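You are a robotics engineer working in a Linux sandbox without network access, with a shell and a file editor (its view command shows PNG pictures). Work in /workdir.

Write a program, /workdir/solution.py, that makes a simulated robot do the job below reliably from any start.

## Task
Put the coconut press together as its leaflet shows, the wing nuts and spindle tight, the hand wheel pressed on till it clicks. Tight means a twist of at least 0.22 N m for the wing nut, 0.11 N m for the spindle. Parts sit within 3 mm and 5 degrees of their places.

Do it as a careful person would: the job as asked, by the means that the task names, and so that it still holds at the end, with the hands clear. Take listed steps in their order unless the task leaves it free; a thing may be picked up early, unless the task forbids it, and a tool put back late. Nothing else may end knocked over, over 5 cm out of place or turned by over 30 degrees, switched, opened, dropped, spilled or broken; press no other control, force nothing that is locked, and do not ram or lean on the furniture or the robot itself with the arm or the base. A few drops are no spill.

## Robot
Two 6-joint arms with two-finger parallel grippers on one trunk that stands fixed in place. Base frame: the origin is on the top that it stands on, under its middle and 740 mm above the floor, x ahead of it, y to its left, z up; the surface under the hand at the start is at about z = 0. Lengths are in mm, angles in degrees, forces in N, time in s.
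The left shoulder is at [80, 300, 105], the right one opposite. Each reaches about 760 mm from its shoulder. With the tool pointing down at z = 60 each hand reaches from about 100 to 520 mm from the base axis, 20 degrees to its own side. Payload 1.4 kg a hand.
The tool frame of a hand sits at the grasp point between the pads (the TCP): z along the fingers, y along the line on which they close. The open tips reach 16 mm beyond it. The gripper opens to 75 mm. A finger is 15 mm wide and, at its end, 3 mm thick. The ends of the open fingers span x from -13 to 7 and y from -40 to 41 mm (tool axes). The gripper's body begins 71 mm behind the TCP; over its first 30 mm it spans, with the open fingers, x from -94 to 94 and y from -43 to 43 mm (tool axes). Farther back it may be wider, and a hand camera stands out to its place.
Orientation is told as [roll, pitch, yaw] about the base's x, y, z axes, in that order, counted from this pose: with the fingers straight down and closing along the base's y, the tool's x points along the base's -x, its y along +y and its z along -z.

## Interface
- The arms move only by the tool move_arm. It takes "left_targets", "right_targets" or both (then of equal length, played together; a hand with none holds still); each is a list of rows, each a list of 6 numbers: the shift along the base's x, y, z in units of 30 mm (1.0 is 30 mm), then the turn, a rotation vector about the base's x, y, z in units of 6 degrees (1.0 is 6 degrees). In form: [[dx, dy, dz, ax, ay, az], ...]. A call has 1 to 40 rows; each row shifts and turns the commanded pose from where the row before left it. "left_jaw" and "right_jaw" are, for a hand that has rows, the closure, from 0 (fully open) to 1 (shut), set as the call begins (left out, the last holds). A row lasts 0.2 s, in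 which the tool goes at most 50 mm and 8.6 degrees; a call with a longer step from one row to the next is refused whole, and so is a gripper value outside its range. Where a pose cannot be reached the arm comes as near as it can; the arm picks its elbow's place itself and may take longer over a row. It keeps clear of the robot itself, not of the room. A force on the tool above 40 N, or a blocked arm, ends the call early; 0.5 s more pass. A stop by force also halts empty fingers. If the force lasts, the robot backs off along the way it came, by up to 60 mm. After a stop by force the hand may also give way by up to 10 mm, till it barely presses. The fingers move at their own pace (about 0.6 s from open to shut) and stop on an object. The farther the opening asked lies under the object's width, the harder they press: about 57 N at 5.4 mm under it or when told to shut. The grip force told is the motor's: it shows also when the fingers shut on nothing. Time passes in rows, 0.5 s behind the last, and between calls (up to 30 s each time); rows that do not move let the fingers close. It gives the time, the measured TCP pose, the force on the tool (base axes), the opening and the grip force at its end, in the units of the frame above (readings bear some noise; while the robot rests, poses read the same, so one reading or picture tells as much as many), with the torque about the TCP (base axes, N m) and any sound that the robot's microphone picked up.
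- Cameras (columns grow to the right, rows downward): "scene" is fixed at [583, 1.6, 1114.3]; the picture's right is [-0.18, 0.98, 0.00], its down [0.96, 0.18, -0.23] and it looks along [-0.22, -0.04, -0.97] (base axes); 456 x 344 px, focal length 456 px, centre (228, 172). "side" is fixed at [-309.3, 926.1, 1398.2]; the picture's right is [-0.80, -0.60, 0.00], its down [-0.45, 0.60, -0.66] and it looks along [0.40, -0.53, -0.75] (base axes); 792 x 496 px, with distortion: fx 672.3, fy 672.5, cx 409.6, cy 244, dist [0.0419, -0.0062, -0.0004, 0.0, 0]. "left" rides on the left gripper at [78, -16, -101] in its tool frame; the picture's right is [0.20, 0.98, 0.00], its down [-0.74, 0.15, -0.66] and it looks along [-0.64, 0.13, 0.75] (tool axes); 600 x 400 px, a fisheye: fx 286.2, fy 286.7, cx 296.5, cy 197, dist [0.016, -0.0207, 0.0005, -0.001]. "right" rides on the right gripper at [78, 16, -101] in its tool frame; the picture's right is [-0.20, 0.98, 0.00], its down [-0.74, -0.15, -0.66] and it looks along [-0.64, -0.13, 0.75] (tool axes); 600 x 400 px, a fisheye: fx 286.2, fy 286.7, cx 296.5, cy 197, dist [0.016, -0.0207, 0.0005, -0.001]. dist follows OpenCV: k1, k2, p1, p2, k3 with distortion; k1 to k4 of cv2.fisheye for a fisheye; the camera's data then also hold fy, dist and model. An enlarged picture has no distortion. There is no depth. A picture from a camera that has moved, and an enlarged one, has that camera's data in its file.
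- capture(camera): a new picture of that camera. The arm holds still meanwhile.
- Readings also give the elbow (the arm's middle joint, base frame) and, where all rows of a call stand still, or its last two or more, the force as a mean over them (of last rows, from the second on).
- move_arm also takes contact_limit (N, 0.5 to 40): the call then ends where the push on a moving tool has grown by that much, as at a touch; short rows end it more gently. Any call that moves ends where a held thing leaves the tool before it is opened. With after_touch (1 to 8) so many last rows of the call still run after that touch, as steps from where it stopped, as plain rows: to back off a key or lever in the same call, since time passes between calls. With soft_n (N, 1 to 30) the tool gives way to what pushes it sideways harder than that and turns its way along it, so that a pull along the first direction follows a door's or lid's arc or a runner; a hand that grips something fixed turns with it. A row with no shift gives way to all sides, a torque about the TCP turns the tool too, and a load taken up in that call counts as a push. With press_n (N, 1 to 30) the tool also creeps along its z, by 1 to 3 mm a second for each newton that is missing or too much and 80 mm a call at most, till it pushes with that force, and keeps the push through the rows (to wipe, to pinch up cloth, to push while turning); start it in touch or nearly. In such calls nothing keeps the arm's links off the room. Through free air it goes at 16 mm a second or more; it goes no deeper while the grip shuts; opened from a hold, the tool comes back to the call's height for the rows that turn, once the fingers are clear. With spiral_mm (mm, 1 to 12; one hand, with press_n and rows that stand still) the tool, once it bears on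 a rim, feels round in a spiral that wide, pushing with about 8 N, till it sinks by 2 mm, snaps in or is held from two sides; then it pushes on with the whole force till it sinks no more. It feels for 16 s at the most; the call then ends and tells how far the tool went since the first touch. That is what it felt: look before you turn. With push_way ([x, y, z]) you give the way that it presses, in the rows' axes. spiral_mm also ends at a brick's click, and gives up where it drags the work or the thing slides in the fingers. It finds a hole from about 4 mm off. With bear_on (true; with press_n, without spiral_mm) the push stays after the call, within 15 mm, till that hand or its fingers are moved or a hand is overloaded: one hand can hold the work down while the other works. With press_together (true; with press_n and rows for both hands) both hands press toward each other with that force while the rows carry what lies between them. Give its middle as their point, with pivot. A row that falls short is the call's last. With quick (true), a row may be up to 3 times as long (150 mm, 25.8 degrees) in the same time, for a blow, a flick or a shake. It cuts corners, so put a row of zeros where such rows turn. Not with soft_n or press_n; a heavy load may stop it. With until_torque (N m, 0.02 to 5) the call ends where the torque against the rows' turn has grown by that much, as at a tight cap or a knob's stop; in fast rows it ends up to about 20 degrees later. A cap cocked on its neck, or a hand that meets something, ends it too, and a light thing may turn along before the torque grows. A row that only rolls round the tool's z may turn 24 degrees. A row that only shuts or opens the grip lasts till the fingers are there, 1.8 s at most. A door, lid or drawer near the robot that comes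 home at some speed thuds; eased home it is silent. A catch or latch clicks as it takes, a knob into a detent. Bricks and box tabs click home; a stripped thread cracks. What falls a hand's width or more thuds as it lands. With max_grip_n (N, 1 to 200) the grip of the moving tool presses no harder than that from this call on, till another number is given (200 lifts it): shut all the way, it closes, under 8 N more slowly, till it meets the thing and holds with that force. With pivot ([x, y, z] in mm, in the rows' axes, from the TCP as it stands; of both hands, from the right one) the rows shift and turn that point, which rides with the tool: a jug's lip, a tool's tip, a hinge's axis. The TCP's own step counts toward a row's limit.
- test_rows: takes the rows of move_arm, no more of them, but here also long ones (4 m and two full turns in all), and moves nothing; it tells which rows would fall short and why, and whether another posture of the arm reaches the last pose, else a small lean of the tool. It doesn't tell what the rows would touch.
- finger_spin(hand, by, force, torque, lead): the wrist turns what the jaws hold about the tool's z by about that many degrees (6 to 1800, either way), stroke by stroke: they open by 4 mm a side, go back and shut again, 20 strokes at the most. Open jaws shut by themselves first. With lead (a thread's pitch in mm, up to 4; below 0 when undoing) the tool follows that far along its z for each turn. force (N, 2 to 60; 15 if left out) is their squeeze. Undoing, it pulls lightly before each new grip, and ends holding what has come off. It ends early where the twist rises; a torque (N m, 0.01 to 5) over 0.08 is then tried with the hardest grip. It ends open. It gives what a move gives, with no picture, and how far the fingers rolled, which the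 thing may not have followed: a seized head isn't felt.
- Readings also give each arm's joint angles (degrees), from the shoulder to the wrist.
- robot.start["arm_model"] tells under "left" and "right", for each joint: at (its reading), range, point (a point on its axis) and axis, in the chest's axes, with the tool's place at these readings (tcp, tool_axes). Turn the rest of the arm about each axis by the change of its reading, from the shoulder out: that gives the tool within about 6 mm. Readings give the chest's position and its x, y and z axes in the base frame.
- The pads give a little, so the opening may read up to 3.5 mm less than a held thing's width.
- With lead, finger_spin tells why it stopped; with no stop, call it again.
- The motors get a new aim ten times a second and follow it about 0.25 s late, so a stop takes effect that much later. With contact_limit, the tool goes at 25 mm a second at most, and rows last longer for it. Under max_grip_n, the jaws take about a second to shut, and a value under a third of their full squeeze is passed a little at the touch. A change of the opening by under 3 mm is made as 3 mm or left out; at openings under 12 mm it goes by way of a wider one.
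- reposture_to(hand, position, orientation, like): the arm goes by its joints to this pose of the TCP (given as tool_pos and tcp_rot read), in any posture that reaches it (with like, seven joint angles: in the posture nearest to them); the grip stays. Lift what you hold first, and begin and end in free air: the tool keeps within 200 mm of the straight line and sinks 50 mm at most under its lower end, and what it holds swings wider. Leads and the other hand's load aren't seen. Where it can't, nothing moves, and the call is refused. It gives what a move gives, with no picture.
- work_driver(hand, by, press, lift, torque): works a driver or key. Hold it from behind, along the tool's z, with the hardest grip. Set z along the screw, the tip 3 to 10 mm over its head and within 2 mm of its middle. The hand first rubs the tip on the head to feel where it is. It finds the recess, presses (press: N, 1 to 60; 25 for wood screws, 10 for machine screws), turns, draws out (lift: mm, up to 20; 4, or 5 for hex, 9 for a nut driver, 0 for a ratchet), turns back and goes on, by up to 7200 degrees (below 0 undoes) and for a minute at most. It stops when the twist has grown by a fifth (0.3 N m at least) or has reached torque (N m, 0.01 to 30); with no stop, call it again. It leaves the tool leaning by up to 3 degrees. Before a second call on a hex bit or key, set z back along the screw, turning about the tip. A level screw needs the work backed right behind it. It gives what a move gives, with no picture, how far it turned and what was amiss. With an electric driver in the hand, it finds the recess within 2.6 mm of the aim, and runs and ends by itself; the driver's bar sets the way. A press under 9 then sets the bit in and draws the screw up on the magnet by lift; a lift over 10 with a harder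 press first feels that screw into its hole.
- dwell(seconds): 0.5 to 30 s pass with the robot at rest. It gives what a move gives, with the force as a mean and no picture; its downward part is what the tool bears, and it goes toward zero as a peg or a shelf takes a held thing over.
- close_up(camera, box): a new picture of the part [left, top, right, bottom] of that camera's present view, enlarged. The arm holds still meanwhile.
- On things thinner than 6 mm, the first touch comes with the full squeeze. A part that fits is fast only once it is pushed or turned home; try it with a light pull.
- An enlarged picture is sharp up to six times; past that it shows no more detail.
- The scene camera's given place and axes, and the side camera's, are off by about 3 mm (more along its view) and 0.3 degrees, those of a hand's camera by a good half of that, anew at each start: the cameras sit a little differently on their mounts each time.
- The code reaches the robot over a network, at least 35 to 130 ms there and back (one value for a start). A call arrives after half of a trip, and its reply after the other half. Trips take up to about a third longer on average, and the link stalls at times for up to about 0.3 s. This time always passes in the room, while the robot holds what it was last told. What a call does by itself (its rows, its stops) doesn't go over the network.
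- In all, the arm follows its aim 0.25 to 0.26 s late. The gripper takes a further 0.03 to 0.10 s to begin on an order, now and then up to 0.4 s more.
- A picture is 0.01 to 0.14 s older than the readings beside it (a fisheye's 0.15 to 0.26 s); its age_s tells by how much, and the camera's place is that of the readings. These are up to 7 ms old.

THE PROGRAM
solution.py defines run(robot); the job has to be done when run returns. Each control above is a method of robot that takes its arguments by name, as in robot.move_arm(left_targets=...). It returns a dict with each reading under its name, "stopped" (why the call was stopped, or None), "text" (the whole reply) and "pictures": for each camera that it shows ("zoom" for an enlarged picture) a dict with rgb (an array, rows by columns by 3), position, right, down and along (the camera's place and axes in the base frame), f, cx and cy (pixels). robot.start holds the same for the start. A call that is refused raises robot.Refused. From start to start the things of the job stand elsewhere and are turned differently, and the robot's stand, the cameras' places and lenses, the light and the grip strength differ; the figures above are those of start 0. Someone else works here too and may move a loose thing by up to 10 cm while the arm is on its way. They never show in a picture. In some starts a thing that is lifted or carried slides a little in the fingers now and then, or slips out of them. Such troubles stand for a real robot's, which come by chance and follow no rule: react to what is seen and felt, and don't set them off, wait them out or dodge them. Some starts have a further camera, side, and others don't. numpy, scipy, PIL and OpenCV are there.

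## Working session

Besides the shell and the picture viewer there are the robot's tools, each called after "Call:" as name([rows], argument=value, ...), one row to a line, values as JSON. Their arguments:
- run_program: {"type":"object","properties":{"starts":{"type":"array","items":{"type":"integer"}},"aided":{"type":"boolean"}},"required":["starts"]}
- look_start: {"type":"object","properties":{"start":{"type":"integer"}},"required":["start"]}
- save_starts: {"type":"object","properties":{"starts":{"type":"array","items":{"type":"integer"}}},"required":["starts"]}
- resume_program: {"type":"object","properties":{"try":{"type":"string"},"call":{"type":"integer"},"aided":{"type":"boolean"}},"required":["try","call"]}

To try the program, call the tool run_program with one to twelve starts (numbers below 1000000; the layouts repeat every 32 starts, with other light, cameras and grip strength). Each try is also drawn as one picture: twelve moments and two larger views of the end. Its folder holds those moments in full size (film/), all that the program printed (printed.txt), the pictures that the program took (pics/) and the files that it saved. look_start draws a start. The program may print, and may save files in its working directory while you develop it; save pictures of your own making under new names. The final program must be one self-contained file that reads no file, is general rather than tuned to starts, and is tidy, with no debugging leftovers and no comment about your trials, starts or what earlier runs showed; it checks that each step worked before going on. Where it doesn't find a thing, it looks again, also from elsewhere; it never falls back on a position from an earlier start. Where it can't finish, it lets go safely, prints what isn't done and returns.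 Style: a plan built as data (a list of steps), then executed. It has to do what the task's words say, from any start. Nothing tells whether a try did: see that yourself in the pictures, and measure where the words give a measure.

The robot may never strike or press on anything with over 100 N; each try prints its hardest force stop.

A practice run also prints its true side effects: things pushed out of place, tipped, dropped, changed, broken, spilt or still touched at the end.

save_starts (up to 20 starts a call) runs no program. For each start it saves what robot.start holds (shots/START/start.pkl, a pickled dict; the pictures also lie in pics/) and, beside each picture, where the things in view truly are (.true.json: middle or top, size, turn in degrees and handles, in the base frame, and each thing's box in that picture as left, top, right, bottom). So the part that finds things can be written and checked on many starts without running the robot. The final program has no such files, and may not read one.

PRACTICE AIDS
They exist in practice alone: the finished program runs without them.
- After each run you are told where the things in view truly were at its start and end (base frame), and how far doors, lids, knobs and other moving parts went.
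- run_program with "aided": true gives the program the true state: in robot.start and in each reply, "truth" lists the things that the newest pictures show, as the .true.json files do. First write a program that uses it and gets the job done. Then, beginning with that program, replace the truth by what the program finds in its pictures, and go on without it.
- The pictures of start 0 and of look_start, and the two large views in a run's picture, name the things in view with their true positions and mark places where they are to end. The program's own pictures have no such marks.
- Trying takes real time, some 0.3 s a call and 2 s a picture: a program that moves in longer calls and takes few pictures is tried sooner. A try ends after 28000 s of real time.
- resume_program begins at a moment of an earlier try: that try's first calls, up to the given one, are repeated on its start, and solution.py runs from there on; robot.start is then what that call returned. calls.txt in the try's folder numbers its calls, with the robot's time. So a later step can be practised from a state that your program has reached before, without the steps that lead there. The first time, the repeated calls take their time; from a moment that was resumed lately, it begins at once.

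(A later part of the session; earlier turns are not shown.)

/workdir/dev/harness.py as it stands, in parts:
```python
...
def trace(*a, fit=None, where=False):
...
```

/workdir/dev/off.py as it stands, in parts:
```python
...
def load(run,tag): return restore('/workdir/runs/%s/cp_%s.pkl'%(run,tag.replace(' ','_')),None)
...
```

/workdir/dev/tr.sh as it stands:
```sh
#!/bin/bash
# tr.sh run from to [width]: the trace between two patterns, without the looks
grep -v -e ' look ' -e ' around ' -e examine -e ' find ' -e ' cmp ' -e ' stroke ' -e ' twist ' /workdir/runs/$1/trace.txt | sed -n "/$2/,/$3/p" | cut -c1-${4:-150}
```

Call:
run_program(starts=[160,161,162,163,164,165,166,167,168,169,170,171])

```text
start 160: the program ran to its end; ended at 1631 s after 1029 calls; force stops 0; side effects: none; picture: runs/035_start160/film.png
truly, at the start (base frame, mm): press stand middle [360.0, -46.0, 91.0], turned -88.0 degrees; drip pan middle [319.0, 173.0, 10.0], turned -87.0 degrees; sieve disc middle [278.0, 321.0, 11.0], turned 144.0 degrees; pulp bag middle [545.0, 313.0, 33.0], turned -112.0 degrees; press cylinder middle [477.0, 151.0, 44.0], turned -4.0 degrees; piston middle [401.0, -257.0, 23.0], turned -3.0 degrees; crossbar middle [514.0, -261.0, 11.0], turned -85.0 degrees; enamel beaker middle [322.0, -446.0, 19.0], turned 90.0 degrees; wing nut middle [418.0, -414.0, 12.0], turned -105.0 degrees; wing nut middle [588.0, -306.0, 12.0], turned -75.0 degrees; spindle middle [185.0, -444.0, 12.0], turned -134.0 degrees; hand wheel middle [173.0, -358.0, 13.0], turned -73.0 degrees; spindle block middle [310.0, -360.0, 14.0], turned 90.0 degrees; cross divider middle [340.0, 466.0, 35.0], turned 0.0 degrees; locking peg middle [510.0, 475.0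, 46.0], turned 90.0 degrees; end wall middle [340.0, 508.0, 35.0], turned 0.0 degrees
truly, at the end (base frame, mm): press stand middle [360.0, -46.0, 91.0], turned -88.0 degrees; drip pan middle [370.0, -45.0, 62.0], turned -88.0 degrees; sieve disc middle [387.0, -44.0, 67.0], turned 101.0 degrees; pulp bag middle [387.0, -44.0, 94.0], turned -151.0 degrees; press cylinder middle [386.0, -45.0, 100.0], turned -35.0 degrees; piston middle [385.0, -45.0, 130.0], turned 37.0 degrees; crossbar middle [386.0, -44.0, 167.0], turned -88.0 degrees; enamel beaker middle [284.0, -48.0, 27.0], turned 93.0 degrees; wing nut middle [383.0, 45.0, 180.0], turned 44.0 degrees; wing nut middle [389.0, -135.0, 180.0], turned -148.0 degrees; spindle middle [386.0, -44.0, 193.0], turned -133.0 degrees; hand wheel middle [386.0, -44.0, 233.0], turned -135.0 degrees; spindle block middle [310.0, -360.0, 14.0], turned 90.0 degrees; cross divider middle [340.0, 550.0, 35.0], turned 0.0 degrees; end wall middle [340.0, 508.0, 35.0], turned 0.0 degrees; cross divider middle [340.0, 466.0, 35.0], turned 0.0 degrees
truly, parts that move: floor fan vanes turns from 0 (shut) to 180 (open) degrees: 0 at the start, 0 to 0 on the way, 0 at the end
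cylinder: the arm was stopped: stopped in row 7 (left hand): the held thing left the tool; the commanded pose is now the measured one
{'capture': (83, 104), 'close_up': (453, 520), 'move_arm': (479, 2139), 'test_rows': (14, 3)} real 2977 cpu 142 sim 1630.9

start 161: the program ran to its end; ended at 1583 s after 1008 calls; force stops 0; side effects: none; picture: runs/035_start161/film.png
truly, at the start (base frame, mm): press stand middle [359.0, -235.0, 91.0], turned 1.0 degrees; drip pan middle [176.0, 46.0, 10.0], turned -80.0 degrees; sieve disc middle [378.0, 128.0, 11.0], turned 137.0 degrees; pulp bag middle [531.0, 163.0, 33.0], turned -134.0 degrees; press cylinder middle [353.0, -39.0, 44.0], turned -82.0 degrees; piston middle [368.0, -446.0, 23.0], turned 14.0 degrees; crossbar middle [575.0, -543.0, 11.0], turned -58.0 degrees; enamel beaker middle [64.0, -440.0, 19.0], turned -15.0 degrees; wing nut middle [141.0, -329.0, 12.0], turned -13.0 degrees; wing nut middle [294.0, -581.0, 12.0], turned 90.0 degrees; spindle middle [426.0, -588.0, 12.0], turned -89.0 degrees; hand wheel middle [177.0, -591.0, 13.0], turned 21.0 degrees; locking peg middle [460.0, 325.0, 46.0], turned 90.0 degrees; cross divider middle [290.0, 316.0, 35.0], turned 0.0 degrees; end wall middle [290.0, 358.0, 35.0], turned 0.0 degrees; peg holder middle [460.0, 400.0, 24.0], turned -90.0 degrees
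truly, at the end (base frame, mm): press stand middle [359.0, -235.0, 91.0], turned 1.0 degrees; drip pan middle [360.0, -225.0, 62.0], turned 1.0 degrees; sieve disc middle [359.0, -208.0, 67.0], turned 166.0 degrees; pulp bag middle [359.0, -209.0, 94.0], turned 151.0 degrees; press cylinder middle [359.0, -208.0, 100.0], turned -55.0 degrees; piston middle [359.0, -209.0, 130.0], turned 49.0 degrees; crossbar middle [359.0, -209.0, 167.0], turned 1.0 degrees; enamel beaker middle [360.0, -312.0, 27.0], turned -13.0 degrees; wing nut middle [269.0, -209.0, 180.0], turned 30.0 degrees; wing nut middle [449.0, -207.0, 180.0], turned -164.0 degrees; spindle middle [359.0, -209.0, 193.0], turned -165.0 degrees; hand wheel middle [359.0, -209.0, 233.0], turned 21.0 degrees; end wall middle [290.0, 484.0, 35.0], turned 0.0 degrees; press leaflet middle [594.0, -175.0, 133.0], turned -90.0 degrees; cross divider middle [290.0, 442.0, 35.0], turned 0.0 degrees; cross divider middle [290.0, 400.0, 35.0], turned 0.0 degrees
truly, parts that move: floor fan vanes turns from 0 (shut) to 180 (open) degrees: 0 at the start, 0 to 0 on the way, 0 at the end
sieve: things are not as they were at the sieve
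{'capture': (60, 72), 'close_up': (463, 505), 'move_arm': (472, 2214), 'test_rows': (13, 3)} real 3039 cpu 160 sim 1582.6

start 162: the program ran to its end; ended at 1632 s after 1049 calls; force stops 0; side effects: none; picture: runs/035_start162/film.png
truly, at the start (base frame, mm): press stand middle [321.0, -2.0, 91.0], turned -97.0 degrees; drip pan middle [283.0, 217.0, 10.0], turned -85.0 degrees; sieve disc middle [210.0, 365.0, 11.0], turned 25.0 degrees; pulp bag middle [501.0, 335.0, 33.0], turned -75.0 degrees; press cylinder middle [445.0, 220.0, 44.0], turned -90.0 degrees; piston middle [267.0, -194.0, 23.0], turned -82.0 degrees; crossbar middle [518.0, -241.0, 11.0], turned -6.0 degrees; enamel beaker middle [510.0, -344.0, 19.0], turned 170.0 degrees; wing nut middle [383.0, -174.0, 12.0], turned 116.0 degrees; wing nut middle [171.0, -209.0, 12.0], turned -57.0 degrees; spindle middle [302.0, -449.0, 12.0], turned 163.0 degrees; hand wheel middle [427.0, -328.0, 13.0], turned -38.0 degrees; spindle block middle [260.0, -310.0, 14.0], turned 90.0 degrees; locking peg middle [460.0, 525.0, 46.0], turned 90.0 degrees; cross divider middle [290.0, 516.0, 35.0], turned 0.0 degrees; locking peg middle [460.0, 575.0, 46.0], turned 90.0 degrees
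truly, at the end (base frame, mm): press stand middle [320.0, -2.0, 91.0], turned -97.0 degrees; drip pan middle [330.0, -3.0, 62.0], turned -97.0 degrees; press cylinder middle [347.0, -6.0, 100.0], turned -84.0 degrees; piston middle [347.0, -5.0, 130.0], turned -62.0 degrees; crossbar middle [347.0, -5.0, 167.0], turned 83.0 degrees; enamel beaker middle [244.0, 6.0, 27.0], turned 173.0 degrees; wing nut middle [357.0, 84.0, 180.0], turned 80.0 degrees; wing nut middle [336.0, -94.0, 180.0], turned -143.0 degrees; spindle middle [347.0, -5.0, 193.0], turned -112.0 degrees; hand wheel middle [347.0, -5.0, 233.0], turned -32.0 degrees; cross divider middle [290.0, 516.0, 35.0], turned 0.0 degrees; end wall middle [290.0, 558.0, 35.0], turned 0.0 degrees; cross divider middle [290.0, 600.0, 35.0], turned 0.0 degrees; locking peg middle [460.0, 525.0, 46.0], turned 90.0 degrees; cross divider middle [290.0, 642.0, 35.0], turned 0.0 degrees; spindle block middle [260.0, -310.0, 14.0], turned 90.0 degrees
truly, parts that move: floor fan vanes turns from 0 (shut) to 180 (open) degrees: 0 at the start, 0 to 0 on the way, 0 at the end
first nut: things are not as they were at the first nut
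{'capture': (90, 100), 'close_up': (396, 413), 'move_arm': (552, 2362), 'test_rows': (11, 2)} real 3042 cpu 110 sim 1632.3

start 163: the program ran to its end; ended at 1437 s after 938 calls; force stops 0; side effects: none; picture: runs/035_start163/film.png
truly, at the start (base frame, mm): press stand middle [387.0, -66.0, 91.0], turned -85.0 degrees; drip pan middle [166.0, 69.0, 10.0], turned 163.0 degrees; sieve disc middle [222.0, 350.0, 11.0], turned -30.0 degrees; pulp bag middle [395.0, 337.0, 33.0], turned -54.0 degrees; press cylinder middle [357.0, 173.0, 44.0], turned -65.0 degrees; piston middle [300.0, -255.0, 23.0], turned -90.0 degrees; crossbar middle [597.0, -394.0, 11.0], turned 96.0 degrees; enamel beaker middle [202.0, -433.0, 19.0], turned -97.0 degrees; wing nut middle [214.0, -297.0, 12.0], turned -11.0 degrees; wing nut middle [202.0, -142.0, 12.0], turned 10.0 degrees; spindle middle [475.0, -356.0, 12.0], turned -162.0 degrees; hand wheel middle [429.0, -239.0, 13.0], turned 113.0 degrees; spindle block middle [310.0, -360.0, 14.0], turned 90.0 degrees; cross divider middle [340.0, 466.0, 35.0], turned 0.0 degrees; locking peg middle [510.0, 475.0, 46.0], turned 90.0 degrees; end wall middle [340.0, 508.0, 35.0], turned 0.0 degrees
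truly, at the end (base frame, mm): press stand middle [387.0, -66.0, 91.0], turned -85.0 degrees; drip pan middle [398.0, -65.0, 62.0], turned -85.0 degrees; sieve disc middle [414.0, -64.0, 67.0], turned 170.0 degrees; pulp bag middle [414.0, -64.0, 94.0], turned -110.0 degrees; press cylinder middle [413.0, -64.0, 100.0], turned 12.0 degrees; piston middle [413.0, -64.0, 130.0], turned -72.0 degrees; crossbar middle [414.0, -63.0, 167.0], turned 95.0 degrees; enamel beaker middle [310.0, -72.0, 27.0], turned 57.0 degrees; wing nut middle [406.0, 26.0, 180.0], turned -129.0 degrees; wing nut middle [420.0, -153.0, 180.0], turned 20.0 degrees; spindle middle [414.0, -63.0, 193.0], turned -130.0 degrees; hand wheel middle [414.0, -63.0, 233.0], turned 40.0 degrees; cross divider middle [340.0, 550.0, 35.0], turned 0.0 degrees; end wall middle [340.0, 508.0, 35.0], turned 0.0 degrees; cross divider middle [340.0, 466.0, 35.0], turned 0.0 degrees; cross divider middle [340.0, 592.0, 35.0], turned 0.0 degrees
truly, parts that move: floor fan vanes turns from 0 (shut) to 180 (open) degrees: 0 at the start, 0 to 0 on the way, 0 at the end
{'capture': (70, 78), 'close_up': (407, 431), 'move_arm': (449, 1974), 'test_rows': (12, 2)} real 2639 cpu 102 sim 1436.8

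start 164: the program ran to its end; ended at 1494 s after 968 calls; force stops 0; side effects: none; picture: runs/035_start164/film.png
truly, at the start (base frame, mm): press stand middle [341.0, -133.0, 91.0], turned -93.0 degrees; drip pan middle [178.0, 89.0, 10.0], turned -87.0 degrees; sieve disc middle [237.0, 240.0, 11.0], turned 87.0 degrees; pulp bag middle [532.0, 278.0, 33.0], turned 36.0 degrees; press cylinder middle [359.0, 111.0, 44.0], turned -115.0 degrees; piston middle [359.0, -433.0, 23.0], turned -175.0 degrees; crossbar middle [593.0, -439.0, 11.0], turned -92.0 degrees; enamel beaker middle [410.0, -331.0, 19.0], turned 180.0 degrees; wing nut middle [297.0, -530.0, 12.0], turned -95.0 degrees; wing nut middle [378.0, -518.0, 12.0], turned -8.0 degrees; spindle middle [254.0, -302.0, 12.0], turned -116.0 degrees; hand wheel middle [85.0, -472.0, 13.0], turned -68.0 degrees; locking peg middle [460.0, 425.0, 46.0], turned 90.0 degrees; spindle block middle [260.0, -410.0, 14.0], turned 90.0 degrees; cross divider middle [290.0, 416.0, 35.0], turned 0.0 degrees; locking peg middle [460.0, 475.0, 46.0], turned 90.0 degrees
truly, at the end (base frame, mm): press stand middle [341.0, -133.0, 91.0], turned -93.0 degrees; drip pan middle [351.0, -134.0, 62.0], turned -93.0 degrees; sieve disc middle [368.0, -134.0, 67.0], turned -36.0 degrees; pulp bag middle [368.0, -133.0, 94.0], turned -36.0 degrees; press cylinder middle [367.0, -134.0, 100.0], turned -133.0 degrees; piston middle [368.0, -135.0, 130.0], turned -177.0 degrees; crossbar middle [368.0, -134.0, 167.0], turned -93.0 degrees; enamel beaker middle [265.0, -129.0, 27.0], turned 72.0 degrees; wing nut middle [373.0, -44.0, 180.0], turned 40.0 degrees; wing nut middle [363.0, -224.0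, 180.0], turned 12.0 degrees; spindle middle [368.0, -134.0, 193.0], turned -110.0 degrees; hand wheel middle [368.0, -134.0, 233.0], turned 122.0 degrees; cross divider middle [290.0, 542.0, 35.0], turned 0.0 degrees; cross divider middle [290.0, 500.0, 35.0], turned 0.0 degrees; end wall middle [290.0, 458.0, 35.0], turned 0.0 degrees; cross divider middle [290.0, 416.0, 35.0], turned 0.0 degrees
truly, parts that move: floor fan vanes turns from 0 (shut) to 180 (open) degrees: 0 at the start, 0 to 0 on the way, 0 at the end
{'capture': (80, 96), 'close_up': (411, 438), 'move_arm': (466, 2078), 'test_rows': (11, 2)} real 2844 cpu 141 sim 1493.8

start 165: the program ran to its end; ended at 1535 s after 962 calls; force stops 0; side effects: none; picture: runs/035_start165/film.png
truly, at the start (base frame, mm): press stand middle [332.0, 38.0, 91.0], turned 96.0 degrees; drip pan middle [301.0, 251.0, 10.0], turned -89.0 degrees; sieve disc middle [227.0, 443.0, 11.0], turned 172.0 degrees; pulp bag middle [405.0, 445.0, 33.0], turned 171.0 degrees; press cylinder middle [490.0, 291.0, 44.0], turned -86.0 degrees; piston middle [208.0, -171.0, 23.0], turned 95.0 degrees; crossbar middle [496.0, -201.0, 11.0], turned -90.0 degrees; enamel beaker middle [350.0, -137.0, 19.0], turned 5.0 degrees; wing nut middle [387.0, -275.0, 12.0], turned 87.0 degrees; wing nut middle [469.0, -349.0, 12.0], turned 116.0 degrees; spindle middle [599.0, -207.0, 12.0], turned 1.0 degrees; hand wheel middle [323.0, -364.0, 13.0], turned -175.0 degrees; spindle block middle [310.0, -260.0, 14.0], turned 90.0 degrees; cross divider middle [340.0, 566.0, 35.0], turned 0.0 degrees; locking peg middle [510.0, 575.0, 46.0], turned 90.0 degrees; press leaflet middle [644.0, 75.0, 133.0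], turned -90.0 degrees
truly, at the end (base frame, mm): press stand middle [332.0, 38.0, 91.0], turned 96.0 degrees; drip pan middle [321.0, 37.0, 62.0], turned 96.0 degrees; sieve disc middle [305.0, 35.0, 67.0], turned 12.0 degrees; pulp bag middle [305.0, 35.0, 94.0], turned 101.0 degrees; press cylinder middle [305.0, 35.0, 100.0], turned -90.0 degrees; piston middle [305.0, 37.0, 130.0], turned -152.0 degrees; crossbar middle [306.0, 36.0, 167.0], turned -85.0 degrees; enamel beaker middle [407.0, 45.0, 27.0], turned 8.0 degrees; wing nut middle [297.0, 125.0, 180.0], turned 76.0 degrees; wing nut middle [314.0, -54.0, 180.0], turned -129.0 degrees; spindle middle [306.0, 36.0, 193.0], turned -102.0 degrees; hand wheel middle [306.0, 36.0, 233.0], turned -114.0 degrees; cross divider middle [340.0, 566.0, 35.0], turned 0.0 degrees; spindle block middle [310.0, -260.0, 14.0], turned 90.0 degrees; end wall middle [340.0, 608.0, 35.0], turned 0.0 degrees; cross divider middle [340.0, 650.0, 35.0], turned 0.0 degrees
truly, parts that move: floor fan vanes turns from 0 (shut) to 180 (open) degrees: 0 at the start, 0 to 0 on the way, 0 at the end
{'capture': (53, 68), 'close_up': (441, 500), 'move_arm': (457, 2038), 'test_rows': (11, 3)} real 2774 cpu 107 sim 1534.7

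start 166: the program ran to its end; ended at 1384 s after 933 calls; force stops 0; side effects: none; picture: runs/035_start166/film.png
truly, at the start (base frame, mm): press stand middle [319.0, 37.0, 91.0], turned -100.0 degrees; drip pan middle [269.0, 265.0, 10.0], turned -90.0 degrees; sieve disc middle [256.0, 436.0, 11.0], turned 130.0 degrees; pulp bag middle [389.0, 412.0, 33.0], turned 118.0 degrees; press cylinder middle [424.0, 270.0, 44.0], turned -101.0 degrees; piston middle [243.0, -168.0, 23.0], turned -88.0 degrees; crossbar middle [480.0, -230.0, 11.0], turned -90.0 degrees; enamel beaker middle [381.0, -157.0, 19.0], turned -136.0 degrees; wing nut middle [152.0, -148.0, 12.0], turned -178.0 degrees; wing nut middle [413.0, -294.0, 12.0], turned 0.0 degrees; spindle middle [344.0, -340.0, 12.0], turned -49.0 degrees; hand wheel middle [191.0, -376.0, 13.0], turned -113.0 degrees; spindle block middle [260.0, -260.0, 14.0], turned 90.0 degrees; press leaflet middle [594.0, 75.0, 133.0], turned -90.0 degrees; locking peg middle [460.0, 575.0, 46.0], turned 90.0 degrees; cross divider middle [290.0, 566.0, 35.0], turned 0.0 degrees
truly, at the end (base frame, mm): press stand middle [319.0, 37.0, 91.0], turned -100.0 degrees; drip pan middle [329.0, 35.0, 62.0], turned -101.0 degrees; sieve disc middle [346.0, 32.0, 67.0], turned 44.0 degrees; pulp bag middle [346.0, 32.0, 94.0], turned 62.0 degrees; press cylinder middle [345.0, 32.0, 100.0], turned -77.0 degrees; piston middle [344.0, 32.0, 130.0], turned -51.0 degrees; crossbar middle [346.0, 32.0, 167.0], turned -100.0 degrees; enamel beaker middle [243.0, 50.0, 27.0], turned -131.0 degrees; wing nut middle [329.0, -56.0, 180.0], turned -129.0 degrees; wing nut middle [360.0, 121.0, 180.0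], turned 47.0 degrees; spindle middle [346.0, 32.0, 193.0], turned -85.0 degrees; hand wheel middle [346.0, 32.0, 233.0], turned 5.0 degrees; cross divider middle [290.0, 566.0, 35.0], turned 0.0 degrees; spindle block middle [260.0, -260.0, 14.0], turned 90.0 degrees; end wall middle [290.0, 608.0, 35.0], turned 0.0 degrees; cross divider middle [290.0, 650.0, 35.0], turned 0.0 degrees
truly, parts that move: floor fan vanes turns from 0 (shut) to 180 (open) degrees: 0 at the start, 0 to 0 on the way, 0 at the end
{'capture': (66, 85), 'close_up': (414, 431), 'move_arm': (442, 1905), 'test_rows': (11, 2)} real 2591 cpu 109 sim 1383.8

start 167: the program ran to its end; ended at 1485 s after 1025 calls; force stops 0; side effects: none; picture: runs/035_start167/film.png
truly, at the start (base frame, mm): press stand middle [356.0, -253.0, 91.0], turned 101.0 degrees; drip pan middle [322.0, -31.0, 10.0], turned -91.0 degrees; sieve disc middle [309.0, 145.0, 11.0], turned 175.0 degrees; pulp bag middle [423.0, 166.0, 33.0], turned 175.0 degrees; press cylinder middle [474.0, -22.0, 44.0], turned -85.0 degrees; piston middle [113.0, -465.0, 23.0], turned 44.0 degrees; crossbar middle [576.0, -578.0, 11.0], turned -127.0 degrees; enamel beaker middle [349.0, -462.0, 19.0], turned -130.0 degrees; wing nut middle [448.0, -457.0, 12.0], turned -160.0 degrees; wing nut middle [214.0, -598.0, 12.0], turned -112.0 degrees; spindle middle [150.0, -579.0, 12.0], turned -2.0 degrees; hand wheel middle [445.0, -614.0, 13.0], turned 117.0 degrees; end wall middle [340.0, 308.0, 35.0], turned 0.0 degrees; cross divider middle [340.0, 266.0, 35.0], turned 0.0 degrees; cross divider middle [340.0, 350.0, 35.0], turned 0.0 degrees; locking peg middle [510.0, 275.0, 46.0], turned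 90.0 degrees
truly, at the end (base frame, mm): press stand middle [356.0, -253.0, 91.0], turned 101.0 degrees; drip pan middle [346.0, -254.0, 62.0], turned 101.0 degrees; sieve disc middle [331.0, -256.0, 67.0], turned 133.0 degrees; pulp bag middle [331.0, -257.0, 94.0], turned 109.0 degrees; press cylinder middle [330.0, -258.0, 100.0], turned -125.0 degrees; piston middle [330.0, -258.0, 130.0], turned 174.0 degrees; crossbar middle [330.0, -257.0, 167.0], turned -79.0 degrees; enamel beaker middle [432.0, -239.0, 27.0], turned -137.0 degrees; wing nut middle [313.0, -169.0, 180.0], turned -154.0 degrees; wing nut middle [347.0, -346.0, 180.0], turned -5.0 degrees; spindle middle [330.0, -257.0, 193.0], turned -138.0 degrees; hand wheel middle [330.0, -257.0, 233.0], turned -159.0 degrees; end wall middle [340.0, 434.0, 35.0], turned 0.0 degrees; press leaflet middle [644.0, -225.0, 133.0], turned -90.0 degrees; cross divider middle [340.0, 392.0, 35.0], turned 0.0 degrees; cross divider middle [340.0, 350.0, 35.0], turned 0.0 degrees
truly, parts that move: floor fan vanes turns from 0 (shut) to 180 (open) degrees: 0 at the start, 0 to 0 on the way, 0 at the end
cylinder: things are not as they were at the cylinder
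{'capture': (94, 123), 'close_up': (434, 482), 'move_arm': (485, 2052), 'test_rows': (12, 3)} real 2863 cpu 131 sim 1484.9

start 168: the program ran to its end; ended at 1541 s after 1010 calls; force stops 0; side effects: none; picture: runs/035_start168/film.png
truly, at the start (base frame, mm): press stand middle [412.0, -47.0, 91.0], turned -85.0 degrees; drip pan middle [269.0, 198.0, 10.0], turned -84.0 degrees; sieve disc middle [282.0, 362.0, 11.0], turned 81.0 degrees; pulp bag middle [479.0, 291.0, 33.0], turned -77.0 degrees; press cylinder middle [463.0, 156.0, 44.0], turned -92.0 degrees; piston middle [205.0, -181.0, 23.0], turned -79.0 degrees; crossbar middle [528.0, -368.0, 11.0], turned 169.0 degrees; enamel beaker middle [535.0, -470.0, 19.0], turned -179.0 degrees; wing nut middle [166.0, -323.0, 12.0], turned -11.0 degrees; wing nut middle [401.0, -231.0, 12.0], turned 111.0 degrees; spindle middle [480.0, -280.0, 12.0], turned -103.0 degrees; hand wheel middle [398.0, -470.0, 13.0], turned 47.0 degrees; spindle block middle [310.0, -360.0, 14.0], turned 90.0 degrees; cross divider middle [340.0, 466.0, 35.0], turned 0.0 degrees; locking peg middle [510.0, 475.0, 46.0], turned 90.0 degrees; end wall middle [340.0, 508.0, 35.0], turned 0.0 degrees
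truly, at the end (base frame, mm): press stand middle [412.0, -47.0, 91.0], turned -85.0 degrees; drip pan middle [423.0, -46.0, 62.0], turned -86.0 degrees; sieve disc middle [439.0, -46.0, 67.0], turned 11.0 degrees; pulp bag middle [439.0, -45.0, 94.0], turned -145.0 degrees; press cylinder middle [438.0, -45.0, 100.0], turned -44.0 degrees; piston middle [439.0, -45.0, 130.0], turned -135.0 degrees; crossbar middle [439.0, -45.0, 167.0], turned -86.0 degrees; enamel beaker middle [337.0, -53.0, 27.0], turned -158.0 degrees; wing nut middle [431.0, 45.0, 180.0], turned -130.0 degrees; wing nut middle [446.0, -135.0, 180.0], turned 32.0 degrees; spindle middle [439.0, -45.0, 193.0], turned -148.0 degrees; hand wheel middle [439.0, -45.0, 233.0], turned 68.0 degrees; end wall middle [340.0, 508.0, 35.0], turned 0.0 degrees; cross divider middle [340.0, 550.0, 35.0], turned 0.0 degrees; cross divider middle [340.0, 466.0, 35.0], turned 0.0 degrees; cross divider middle [340.0, 592.0, 35.0], turned 0.0 degrees
truly, parts that move: floor fan vanes turns from 0 (shut) to 180 (open) degrees: 0 at the start, 0 to 0 on the way, 0 at the end
{'capture': (77, 93), 'close_up': (429, 489), 'move_arm': (491, 2151), 'test_rows': (13, 3)} real 2945 cpu 135 sim 1541.3

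start 169: the program ran to its end; ended at 1424 s after 922 calls; force stops 0; side effects: none; picture: runs/035_start169/film.png
truly, at the start (base frame, mm): press stand middle [338.0, -273.0, 91.0], turned -93.0 degrees; drip pan middle [277.0, -62.0, 10.0], turned -83.0 degrees; sieve disc middle [156.0, 97.0, 11.0], turned 36.0 degrees; pulp bag middle [504.0, 122.0, 33.0], turned -92.0 degrees; press cylinder middle [363.0, 93.0, 44.0], turned -89.0 degrees; piston middle [409.0, -506.0, 23.0], turned 89.0 degrees; crossbar middle [516.0, -517.0, 11.0], turned -90.0 degrees; enamel beaker middle [242.0, -465.0, 19.0], turned -35.0 degrees; wing nut middle [651.0, -466.0, 12.0], turned 28.0 degrees; wing nut middle [395.0, -594.0, 12.0], turned -35.0 degrees; spindle middle [145.0, -531.0, 12.0], turned -180.0 degrees; hand wheel middle [313.0, -682.0, 13.0], turned -162.0 degrees; end wall middle [340.0, 308.0, 35.0], turned 0.0 degrees; cross divider middle [340.0, 266.0, 35.0], turned 0.0 degrees; cross divider middle [340.0, 350.0, 35.0], turned 0.0 degrees; locking peg middle [510.0, 275.0, 46.0], turned 90.0 degrees
truly, at the end (base frame, mm): press stand middle [338.0, -273.0, 91.0], turned -93.0 degrees; drip pan middle [349.0, -274.0, 62.0], turned -92.0 degrees; sieve disc middle [365.0, -274.0, 67.0], turned -100.0 degrees; pulp bag middle [365.0, -275.0, 94.0], turned 176.0 degrees; press cylinder middle [364.0, -275.0, 100.0], turned -124.0 degrees; piston middle [363.0, -275.0, 130.0], turned 59.0 degrees; crossbar middle [364.0, -274.0, 167.0], turned -93.0 degrees; enamel beaker middle [261.0, -269.0, 27.0], turned -52.0 degrees; wing nut middle [360.0, -364.0, 180.0], turned -1.0 degrees; wing nut middle [368.0, -184.0,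 180.0], turned 27.0 degrees; spindle middle [364.0, -274.0, 193.0], turned 176.0 degrees; hand wheel middle [364.0, -274.0, 233.0], turned -157.0 degrees; end wall middle [340.0, 434.0, 35.0], turned 0.0 degrees; cross divider middle [340.0, 392.0, 35.0], turned 0.0 degrees; press leaflet middle [618.0, -178.0, 133.0], turned -94.0 degrees; cross divider middle [340.0, 350.0, 35.0], turned 0.0 degrees
truly, parts that move: floor fan vanes turns from 0 (shut) to 180 (open) degrees: 0 at the start, 0 to 0 on the way, 0 at the end
{'capture': (68, 83), 'close_up': (408, 446), 'move_arm': (435, 2002), 'test_rows': (11, 2)} real 2693 cpu 104 sim 1423.7

start 170: the program ran to its end; ended at 1726 s after 1107 calls; force stops 0; side effects: none; picture: runs/035_start170/film.png
truly, at the start (base frame, mm): press stand middle [333.0, -149.0, 91.0], turned -11.0 degrees; drip pan middle [319.0, 65.0, 10.0], turned -90.0 degrees; sieve disc middle [152.0, 191.0, 11.0], turned -53.0 degrees; pulp bag middle [504.0, 271.0, 33.0], turned -173.0 degrees; press cylinder middle [465.0, 123.0, 44.0], turned -91.0 degrees; piston middle [263.0, -351.0, 23.0], turned -109.0 degrees; crossbar middle [580.0, -455.0, 11.0], turned -52.0 degrees; enamel beaker middle [419.0, -439.0, 19.0], turned 5.0 degrees; wing nut middle [578.0, -577.0, 12.0], turned 179.0 degrees; wing nut middle [424.0, -311.0, 12.0], turned 163.0 degrees; spindle middle [190.0, -546.0, 12.0], turned 178.0 degrees; hand wheel middle [397.0, -525.0, 13.0], turned -124.0 degrees; cross divider middle [340.0, 366.0, 35.0], turned 0.0 degrees; end wall middle [340.0, 408.0, 35.0], turned 0.0 degrees; cross divider middle [340.0, 450.0, 35.0], turned 0.0 degrees; short slat holder middle [340.0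, 450.0, 19.0], turned -90.0 degrees
truly, at the end (base frame, mm): press stand middle [332.0, -149.0, 91.0], turned -11.0 degrees; drip pan middle [334.0, -139.0, 62.0], turned -11.0 degrees; sieve disc middle [338.0, -122.0, 67.0], turned -125.0 degrees; pulp bag middle [337.0, -123.0, 94.0], turned 128.0 degrees; press cylinder middle [337.0, -123.0, 100.0], turned -54.0 degrees; piston middle [338.0, -124.0, 130.0], turned -87.0 degrees; crossbar middle [338.0, -123.0, 167.0], turned -11.0 degrees; enamel beaker middle [318.0, -223.0, 27.0], turned 71.0 degrees; wing nut middle [426.0, -140.0, 180.0], turned -159.0 degrees; wing nut middle [249.0, -106.0, 180.0], turned -170.0 degrees; spindle middle [338.0, -123.0, 193.0], turned -100.0 degrees; hand wheel middle [338.0, -123.0, 233.0], turned -131.0 degrees; end wall middle [340.0, 534.0, 35.0], turned 0.0 degrees; cross divider middle [340.0, 492.0, 35.0], turned 0.0 degrees; cross divider middle [340.0, 450.0, 35.0], turned 0.0 degrees; end wall middle [340.0, 408.0, 35.0], turned 0.0 degrees
truly, parts that move: floor fan vanes turns from 0 (shut) to 180 (open) degrees: 0 at the start, 0 to 0 on the way, 0 at the end
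pan: the arm was stopped: stopped in row 5 (right hand): the held thing left the tool; the commanded pose is now the measured one
{'capture': (70, 93), 'close_up': (455, 537), 'move_arm': (570, 2514), 'test_rows': (12, 3)} real 3438 cpu 187 sim 1726.1

start 171: the program ran to its end; ended at 1486 s after 1002 calls; force stops 0; side effects: none; picture: runs/035_start171/film.png
truly, at the start (base frame, mm): press stand middle [368.0, -256.0, 91.0], turned -90.0 degrees; drip pan middle [217.0, -50.0, 10.0], turned -85.0 degrees; sieve disc middle [253.0, 157.0, 11.0], turned -2.0 degrees; pulp bag middle [414.0, 152.0, 33.0], turned -10.0 degrees; press cylinder middle [510.0, 13.0, 44.0], turned 169.0 degrees; piston middle [121.0, -475.0, 23.0], turned 44.0 degrees; crossbar middle [474.0, -667.0, 11.0], turned -9.0 degrees; enamel beaker middle [328.0, -445.0, 19.0], turned -142.0 degrees; wing nut middle [437.0, -429.0, 12.0], turned -5.0 degrees; wing nut middle [397.0, -583.0, 12.0], turned 164.0 degrees; spindle middle [176.0, -206.0, 12.0], turned 157.0 degrees; hand wheel middle [642.0, -603.0, 13.0], turned 34.0 degrees; end wall middle [340.0, 308.0, 35.0], turned 0.0 degrees; cross divider middle [340.0, 266.0, 35.0], turned 0.0 degrees; cross divider middle [340.0, 350.0, 35.0], turned 0.0 degrees; locking peg middle [510.0, 275.0, 46.0], turned 90.0 degrees
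truly, at the end (base frame, mm): press stand middle [368.0, -256.0, 91.0], turned -90.0 degrees; drip pan middle [379.0, -255.0, 62.0], turned -90.0 degrees; sieve disc middle [395.0, -255.0, 67.0], turned 178.0 degrees; pulp bag middle [395.0, -254.0, 94.0], turned -37.0 degrees; press cylinder middle [395.0, -255.0, 100.0], turned 91.0 degrees; piston middle [395.0, -256.0, 130.0], turned 16.0 degrees; crossbar middle [395.0, -255.0, 167.0], turned 90.0 degrees; enamel beaker middle [292.0, -256.0, 27.0], turned -141.0 degrees; wing nut middle [394.0, -165.0, 180.0], turned 1.0 degrees; wing nut middle [395.0, -345.0, 180.0], turned 165.0 degrees; spindle middle [395.0, -255.0, 193.0], turned 164.0 degrees; hand wheel middle [395.0, -255.0, 233.0], turned 3.0 degrees; press leaflet middle [608.0, -290.0, 133.0], turned -89.0 degrees; end wall middle [340.0, 434.0, 35.0], turned 0.0 degrees; cross divider middle [340.0, 392.0, 35.0], turned 0.0 degrees; grooved board middle [375.0, 655.0, 23.0], turned -90.0 degrees
{'capture': (74, 109), 'close_up': (415, 468), 'move_arm': (502, 2083), 'test_rows': (11, 3)} real 2895 cpu 146 sim 1485.7
```

```bash
cd /workdir
for s in 160 161 162 163 164 165 166 167 168 169 170 171; do echo "== $s $(grep -c TROUBLE runs/035_start$s/trace.txt) troubles; sounds: $(grep SOUND runs/035_start$s/trace.txt | awk '{print $1":"$5$6$7}' | tr '\n' ' ')"; grep " stroke " runs/035_start$s/trace.txt | grep True | awk '{printf "%s%s h%s tw%s | ", $4,($5=="nut"?"":""), ($5=="nut"?$6:$5), $(NF-1)} END{print ""}'; done
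```

```text
== 160 1 troubles; sounds: 1021:snap 
first h-0.17 tw-0.03 | first h-0.23 tw0.63 | second h-0.27 tw-0.40 | second h-0.32 tw0.77 | spindle h0.57 tw-0.34 | spindle h-0.47 tw0.51 | 
== 161 1 troubles; sounds: 1000:snap 
first h-0.40 tw-0.20 | first h-0.46 tw0.76 | second h-0.21 tw-0.11 | second h-0.30 tw0.72 | spindle h0.34 tw-0.06 | spindle h-0.66 tw0.44 | 
== 162 1 troubles; sounds: 1041:snap 
first h8.39 tw-0.19 | first h6.84 tw-0.16 | first h-0.31 tw-0.08 | first h-0.34 tw0.61 | second h7.14 tw0.08 | second h4.97 tw-0.09 | second h-0.11 tw0.59 | second h-0.41 tw0.80 | spindle h0.27 tw-0.17 | spindle h-0.83 tw0.53 | 
== 163 0 troubles; sounds: 930:snap 
first h-0.52 tw-0.21 | first h-0.55 tw0.73 | second h0.09 tw-0.41 | second h0.14 tw0.76 | spindle h0.43 tw-0.28 | spindle h-0.74 tw1.05 | 
== 164 0 troubles; sounds: 960:snap 
first h1.75 tw-0.19 | first h-0.20 tw-0.19 | first h-0.34 tw0.68 | second h-0.28 tw-0.17 | second h-0.33 tw0.63 | spindle h0.44 tw-0.21 | spindle h-0.66 tw0.60 | 
== 165 0 troubles; sounds: 954:snap 
first h0.15 tw-0.20 | first h-0.32 tw0.68 | second h-0.01 tw-0.23 | second h-0.12 tw0.67 | spindle h0.47 tw-0.40 | spindle h-0.87 tw0.73 | 
== 166 0 troubles; sounds: 925:snap 
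first h-0.44 tw-0.20 | first h-0.40 tw0.68 | second h-0.43 tw-0.56 | second h-0.45 tw0.77 | spindle h0.35 tw-0.36 | spindle h-0.78 tw0.74 | 
== 167 1 troubles; sounds: 1017:snap 
first h-0.24 tw-0.12 | first h-0.31 tw0.71 | second h-0.29 tw-0.15 | second h-0.32 tw0.65 | spindle h0.66 tw-0.35 | spindle h-0.44 tw0.60 | 
== 168 0 troubles; sounds: 1002:snap 
first h-0.15 tw-0.15 | first h-0.13 tw0.80 | second h0.19 tw-0.42 | second h0.05 tw0.71 | spindle h0.55 tw-0.35 | spindle h-0.57 tw0.63 | 
== 169 0 troubles; sounds: 914:snap 
first h-0.08 tw-0.17 | first h-0.09 tw0.63 | second h-0.19 tw-0.15 | second h-0.22 tw0.61 | spindle h0.37 tw-0.30 | spindle h-0.75 tw0.54 | 
== 170 1 troubles; sounds: 1099:snap 
first h0.40 tw0.35 | first h0.01 tw0.65 | second h8.12 tw-0.16 | second h0.13 tw-0.09 | second h-0.03 tw0.60 | spindle h4.79 tw-0.20 | spindle h2.20 tw-0.20 | spindle h-0.32 tw-0.29 | spindle h-0.55 tw0.52 | 
== 171 0 troubles; sounds: 994:snap 
first h-0.34 tw-0.12 | first h-0.43 tw0.75 | second h0.00 tw-0.14 | second h-0.15 tw0.65 | spindle h18.98 tw-0.16 | spindle h1.10 tw-0.17 | spindle h0.22 tw-0.12 | spindle h-0.55 tw0.55 | 
```

View /workdir/runs/035_start170/film.png

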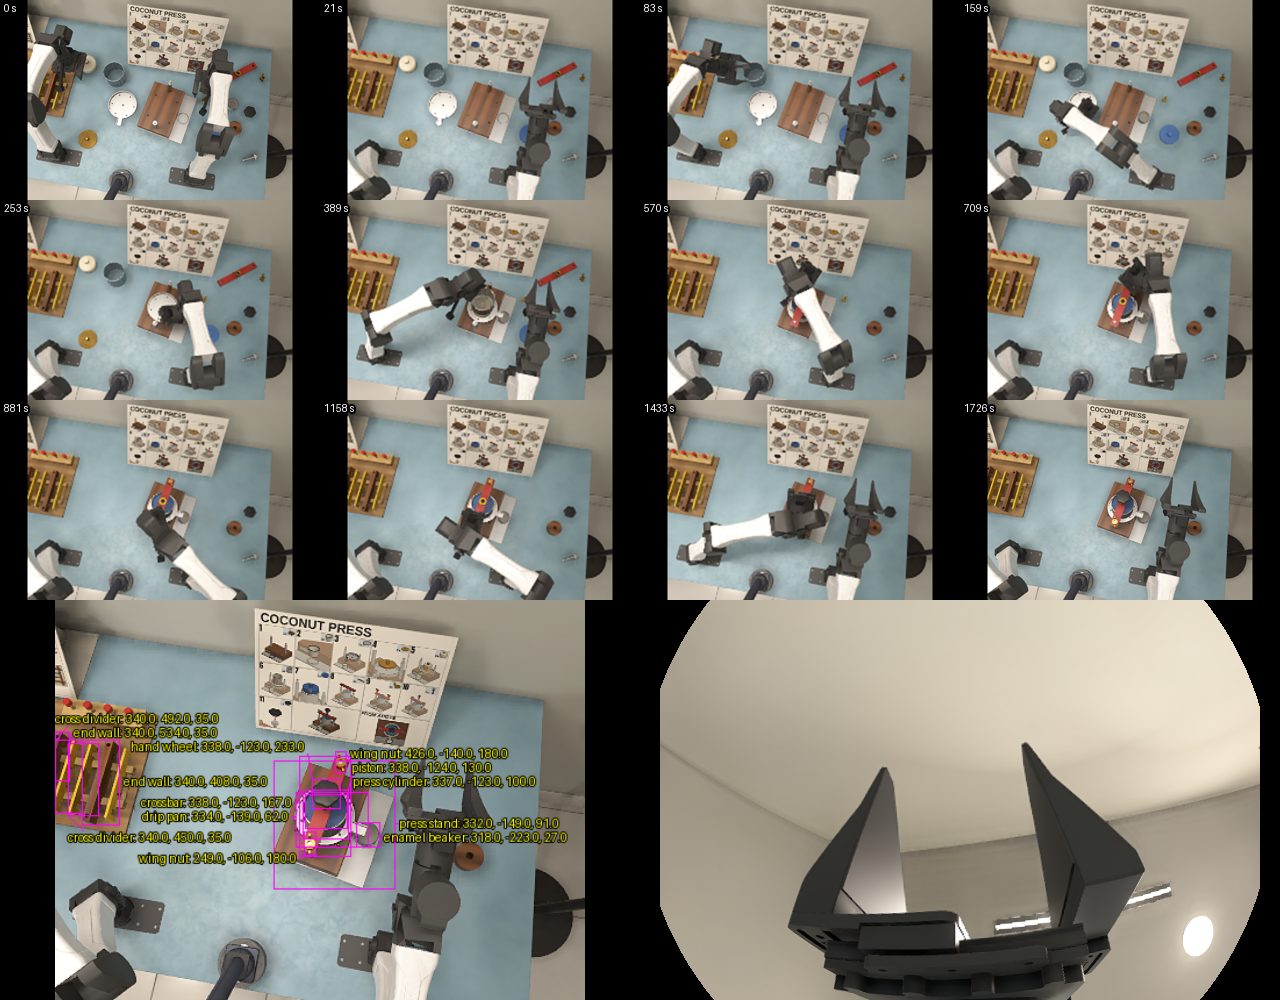

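```bash
cd /workdir && cat > dev/tight.py <<'EOF'
# tight.py RUN: the twist at the end of the last stroke, against the reading of free strokes (friction)
import sys,glob,re,numpy as np
for d in sorted(glob.glob('/workdir/runs/%s_*'%sys.argv[1])):
    free={}; out=[]; tw=[]
    for l in open(d+'/trace.txt'):
        w=l.split()
        if len(w)>2 and w[2]=='twist': tw.append((float(w[4]),float(w[5])))
        if len(w)>2 and w[2]=='stroke':
            n=w[3]
            if w[-1]=='False' and not tw: free.setdefault(n,[]).append(float(w[-2]))
            if w[-1]=='True' and tw:
                f=np.array(free.get(n,[0])); out.append('%s free %.2f(max %.2f) end %.2f turned %.0f in %d'%(n[:3],np.median(f),f.max(),tw[-1][1],tw[0][0]-tw[-1][0],len(tw)))
            tw=[]
    print(d[-8:],' | '.join(out))
EOF
python3 dev/tight.py 035; grep -h " twist " runs/035_start161/trace.txt | cut -c1-110 | head -40
```

```text
start160 fir free 0.18(max 0.26) end 0.63 turned 0 in 1 | sec free 0.18(max 0.23) end 0.77 turned 0 in 1 | spi free 0.18(max 0.23) end 0.51 turned 3 in 2
start161 fir free 0.20(max 0.22) end 0.76 turned 3 in 2 | sec free 0.17(max 0.23) end 0.72 turned 2 in 2 | spi free 0.14(max 0.19) end 0.44 turned 0 in 1
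start162 fir free 0.19(max 0.22) end 0.61 turned 0 in 1 | sec free 0.20(max 0.24) end 0.80 turned 0 in 1 | spi free 0.20(max 0.22) end 0.53 turned 0 in 1
start163 fir free 0.21(max 0.26) end 0.73 turned 0 in 1 | sec free 0.20(max 0.29) end 0.76 turned 0 in 1 | spi free 0.19(max 0.25) end 1.05 turned 0 in 1
start164 fir free 0.17(max 0.21) end 0.68 turned 0 in 1 | sec free 0.18(max 0.21) end 0.63 turned 0 in 1 | spi free 0.16(max 0.20) end 0.60 turned 0 in 1
start165 fir free 0.18(max 0.21) end 0.68 turned 3 in 2 | sec free 0.20(max 0.24) end 0.67 turned 0 in 1 | spi free 0.21(max 0.23) end 0.73 turned 0 in 1
start166 fir free 0.20(max 0.36) end 0.68 turned 0 in 1 | sec free 0.17(max 0.20) end 0.77 turned 3 in 2 | spi free 0.21(max 0.24) end 0.74 turned 0 in 1
start167 fir free 0.18(max 0.21) end 0.71 turned 0 in 1 | sec free 0.17(max 0.22) end 0.65 turned 0 in 1 | spi free 0.15(max 0.20) end 0.60 turned 8 in 4
start168 fir free 0.21(max 0.30) end 0.80 turned 2 in 2 | sec free 0.19(max 0.25) end 0.71 turned 5 in 3 | spi free 0.22(max 0.26) end 0.63 turned 0 in 1
start169 fir free 0.16(max 0.27) end 0.63 turned 0 in 1 | sec free 0.17(max 0.26) end 0.61 turned 0 in 1 | spi free 0.15(max 0.19) end 0.54 turned 0 in 1
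start170 fir free 0.19(max 0.21) end 0.65 turned 4 in 3 | sec free 0.16(max 0.42) end 0.60 turned 5 in 3 | spi free 0.20(max 0.27) end 0.52 turned 27 in 10
start171 fir free 0.15(max 0.20) end 0.75 turned 2 in 2 | sec free 0.15(max 0.19) end 0.65 turned 0 in 1 | spi free 0.17(max 0.22) end 0.55 turned 3 in 2
631 835 twist 34.93 37.39 0.56 18.40 [8.75 -2.83 3.94] [0.08 0.09 0.51]
632 837 twist 31.93 34.87 0.76 18.60 [8.38 -3.37 3.51] [0.17 0.26 0.72]
813 1212 twist 45.55 47.80 0.48 18.80 [4.00 -3.68 5.20] [-0.18 0.08 0.45]
814 1214 twist 42.55 45.50 0.72 19.00 [4.67 -4.75 4.77] [-0.04 0.12 0.68]
956 1520 twist 67.89 68.75 0.44 26.80 [5.31 -5.01 3.67] [0.10 0.05 0.39]
```

```bash
cd /workdir && grep -h "leaflet" runs/035_start169/trace.txt | cut -c1-120 | head -5; python3 - <<'EOF'
import json,glob
for f in glob.glob('/workdir/shots/9/**/*.true.json',recursive=True):
    d=json.load(open(f)); d=d if isinstance(d,list) else d.get('things',d)
    print(f[-25:],[(t['name'],t['centre'],t['yaw']) for t in d if 'leaf' in t['name']])
EOF
for s in 160 161 162 167 170; do echo == $s; dev/tr.sh 035_start$s TROUBLE choose 150 | head -14; done
```

```text
5 0 examine scene leaflet 1.00 1.00 152 [617.87 -176.77 -3.00] ov0004
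5 0 find scene leaflet 0.72 [0.72]
35 14 look side leaflet 1.00 326 [-0.81 -1.27 -0.78 0.12 -0.03 -0.20] 7.60 ov0030
81 103 cmp leaflet [614.76 -176.31 131.68] no truth
9/pics/000_side.true.json []
/pics/000_scene.true.json []
/pics/000_right.true.json []
9/pics/000_left.true.json []
== 160
332 347 TROUBLE cylinder the arm was stopped: stopped in row 7 (left hand): the held thing left the tool; the commanded pose is now the measured one g
333 348 lose cylinder [482.91 153.32 82.36]
339 358 leads cylinder [0.50 502.20 158.60 16.00 0.40 500.01 147.84 16.00 0.36 511.42 174.01 16.00 0.08 471.08 211.71 16.00 0.07 167.58 -323.96 16.00 
351 379 make out cylinder [502.20 158.60 16.00] 3.17 [497.36 159.73 39.34] 179.03 [0.77 0.89 0.85] ov0368
351 379 clutter [224.00 432.00 0.00] [552.00 640.00 90.00]
351 379 choose cylinder pan left 3.12 3 40.00 [388.76 -44.15 56.06]
== 161
224 234 TROUBLE sieve things are not as they were at the sieve pick:2289 < carry_out:2424 < take_to_seat:2456 < attempt:2717 < do:2733
230 256 clutter [176.00 280.00 0.00] [492.00 476.00 90.00]
230 256 choose sieve pan right 3.12 16 40.00 [357.55 -208.14 56.32]
== 162
456 434 TROUBLE first nut things are not as they were at the first nut pick:2289 < carry_out:2424 < take_to_seat:2456 < attempt:2717 < do:2733
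461 444 clutter [176.00 480.00 0.00] [496.00 744.00 90.00]
461 444 choose first nut stand right 3.10 20.70 30.00 [337.90 -95.37 168.19]
== 167
366 351 TROUBLE cylinder things are not as they were at the cylinder pick:2289 < carry_out:2424 < take_to_seat:2456 < attempt:2717 < do:2733
372 367 clutter [224.00 228.00 0.00] [564.00 500.00 90.00]
372 367 choose cylinder pan right 3.12 3 40.00 [326.48 -256.89 56.23]
== 170
157 166 TROUBLE pan the arm was stopped: stopped in row 5 (right hand): the held thing left the tool; the commanded pose is now the measured one glide
160 170 lose pan [321.17 63.13 49.93]
167 182 leads pan [0.65 330.04 54.24 16.00 0.53 335.90 60.15 16.00 0.35 335.46 60.14 16.00 0.27 329.61 54.20 16.00 0.22 335.90 60.15 16.00 0.19 330.46
179 194 make out pan [330.04 54.24 16.00] 10.83 [317.34 60.06 10.98] 0.04 [0.96 0.84 0.87 0.96] ov0195
179 194 clutter [232.00 320.00 0.00] [556.00 592.00 90.00]
180 194 sign scene 0.99 0.80 52 0.13 ov0197
180 194 choose pan stand right 2.40 3 40.00 [340.11 -123.59 52.07]
```

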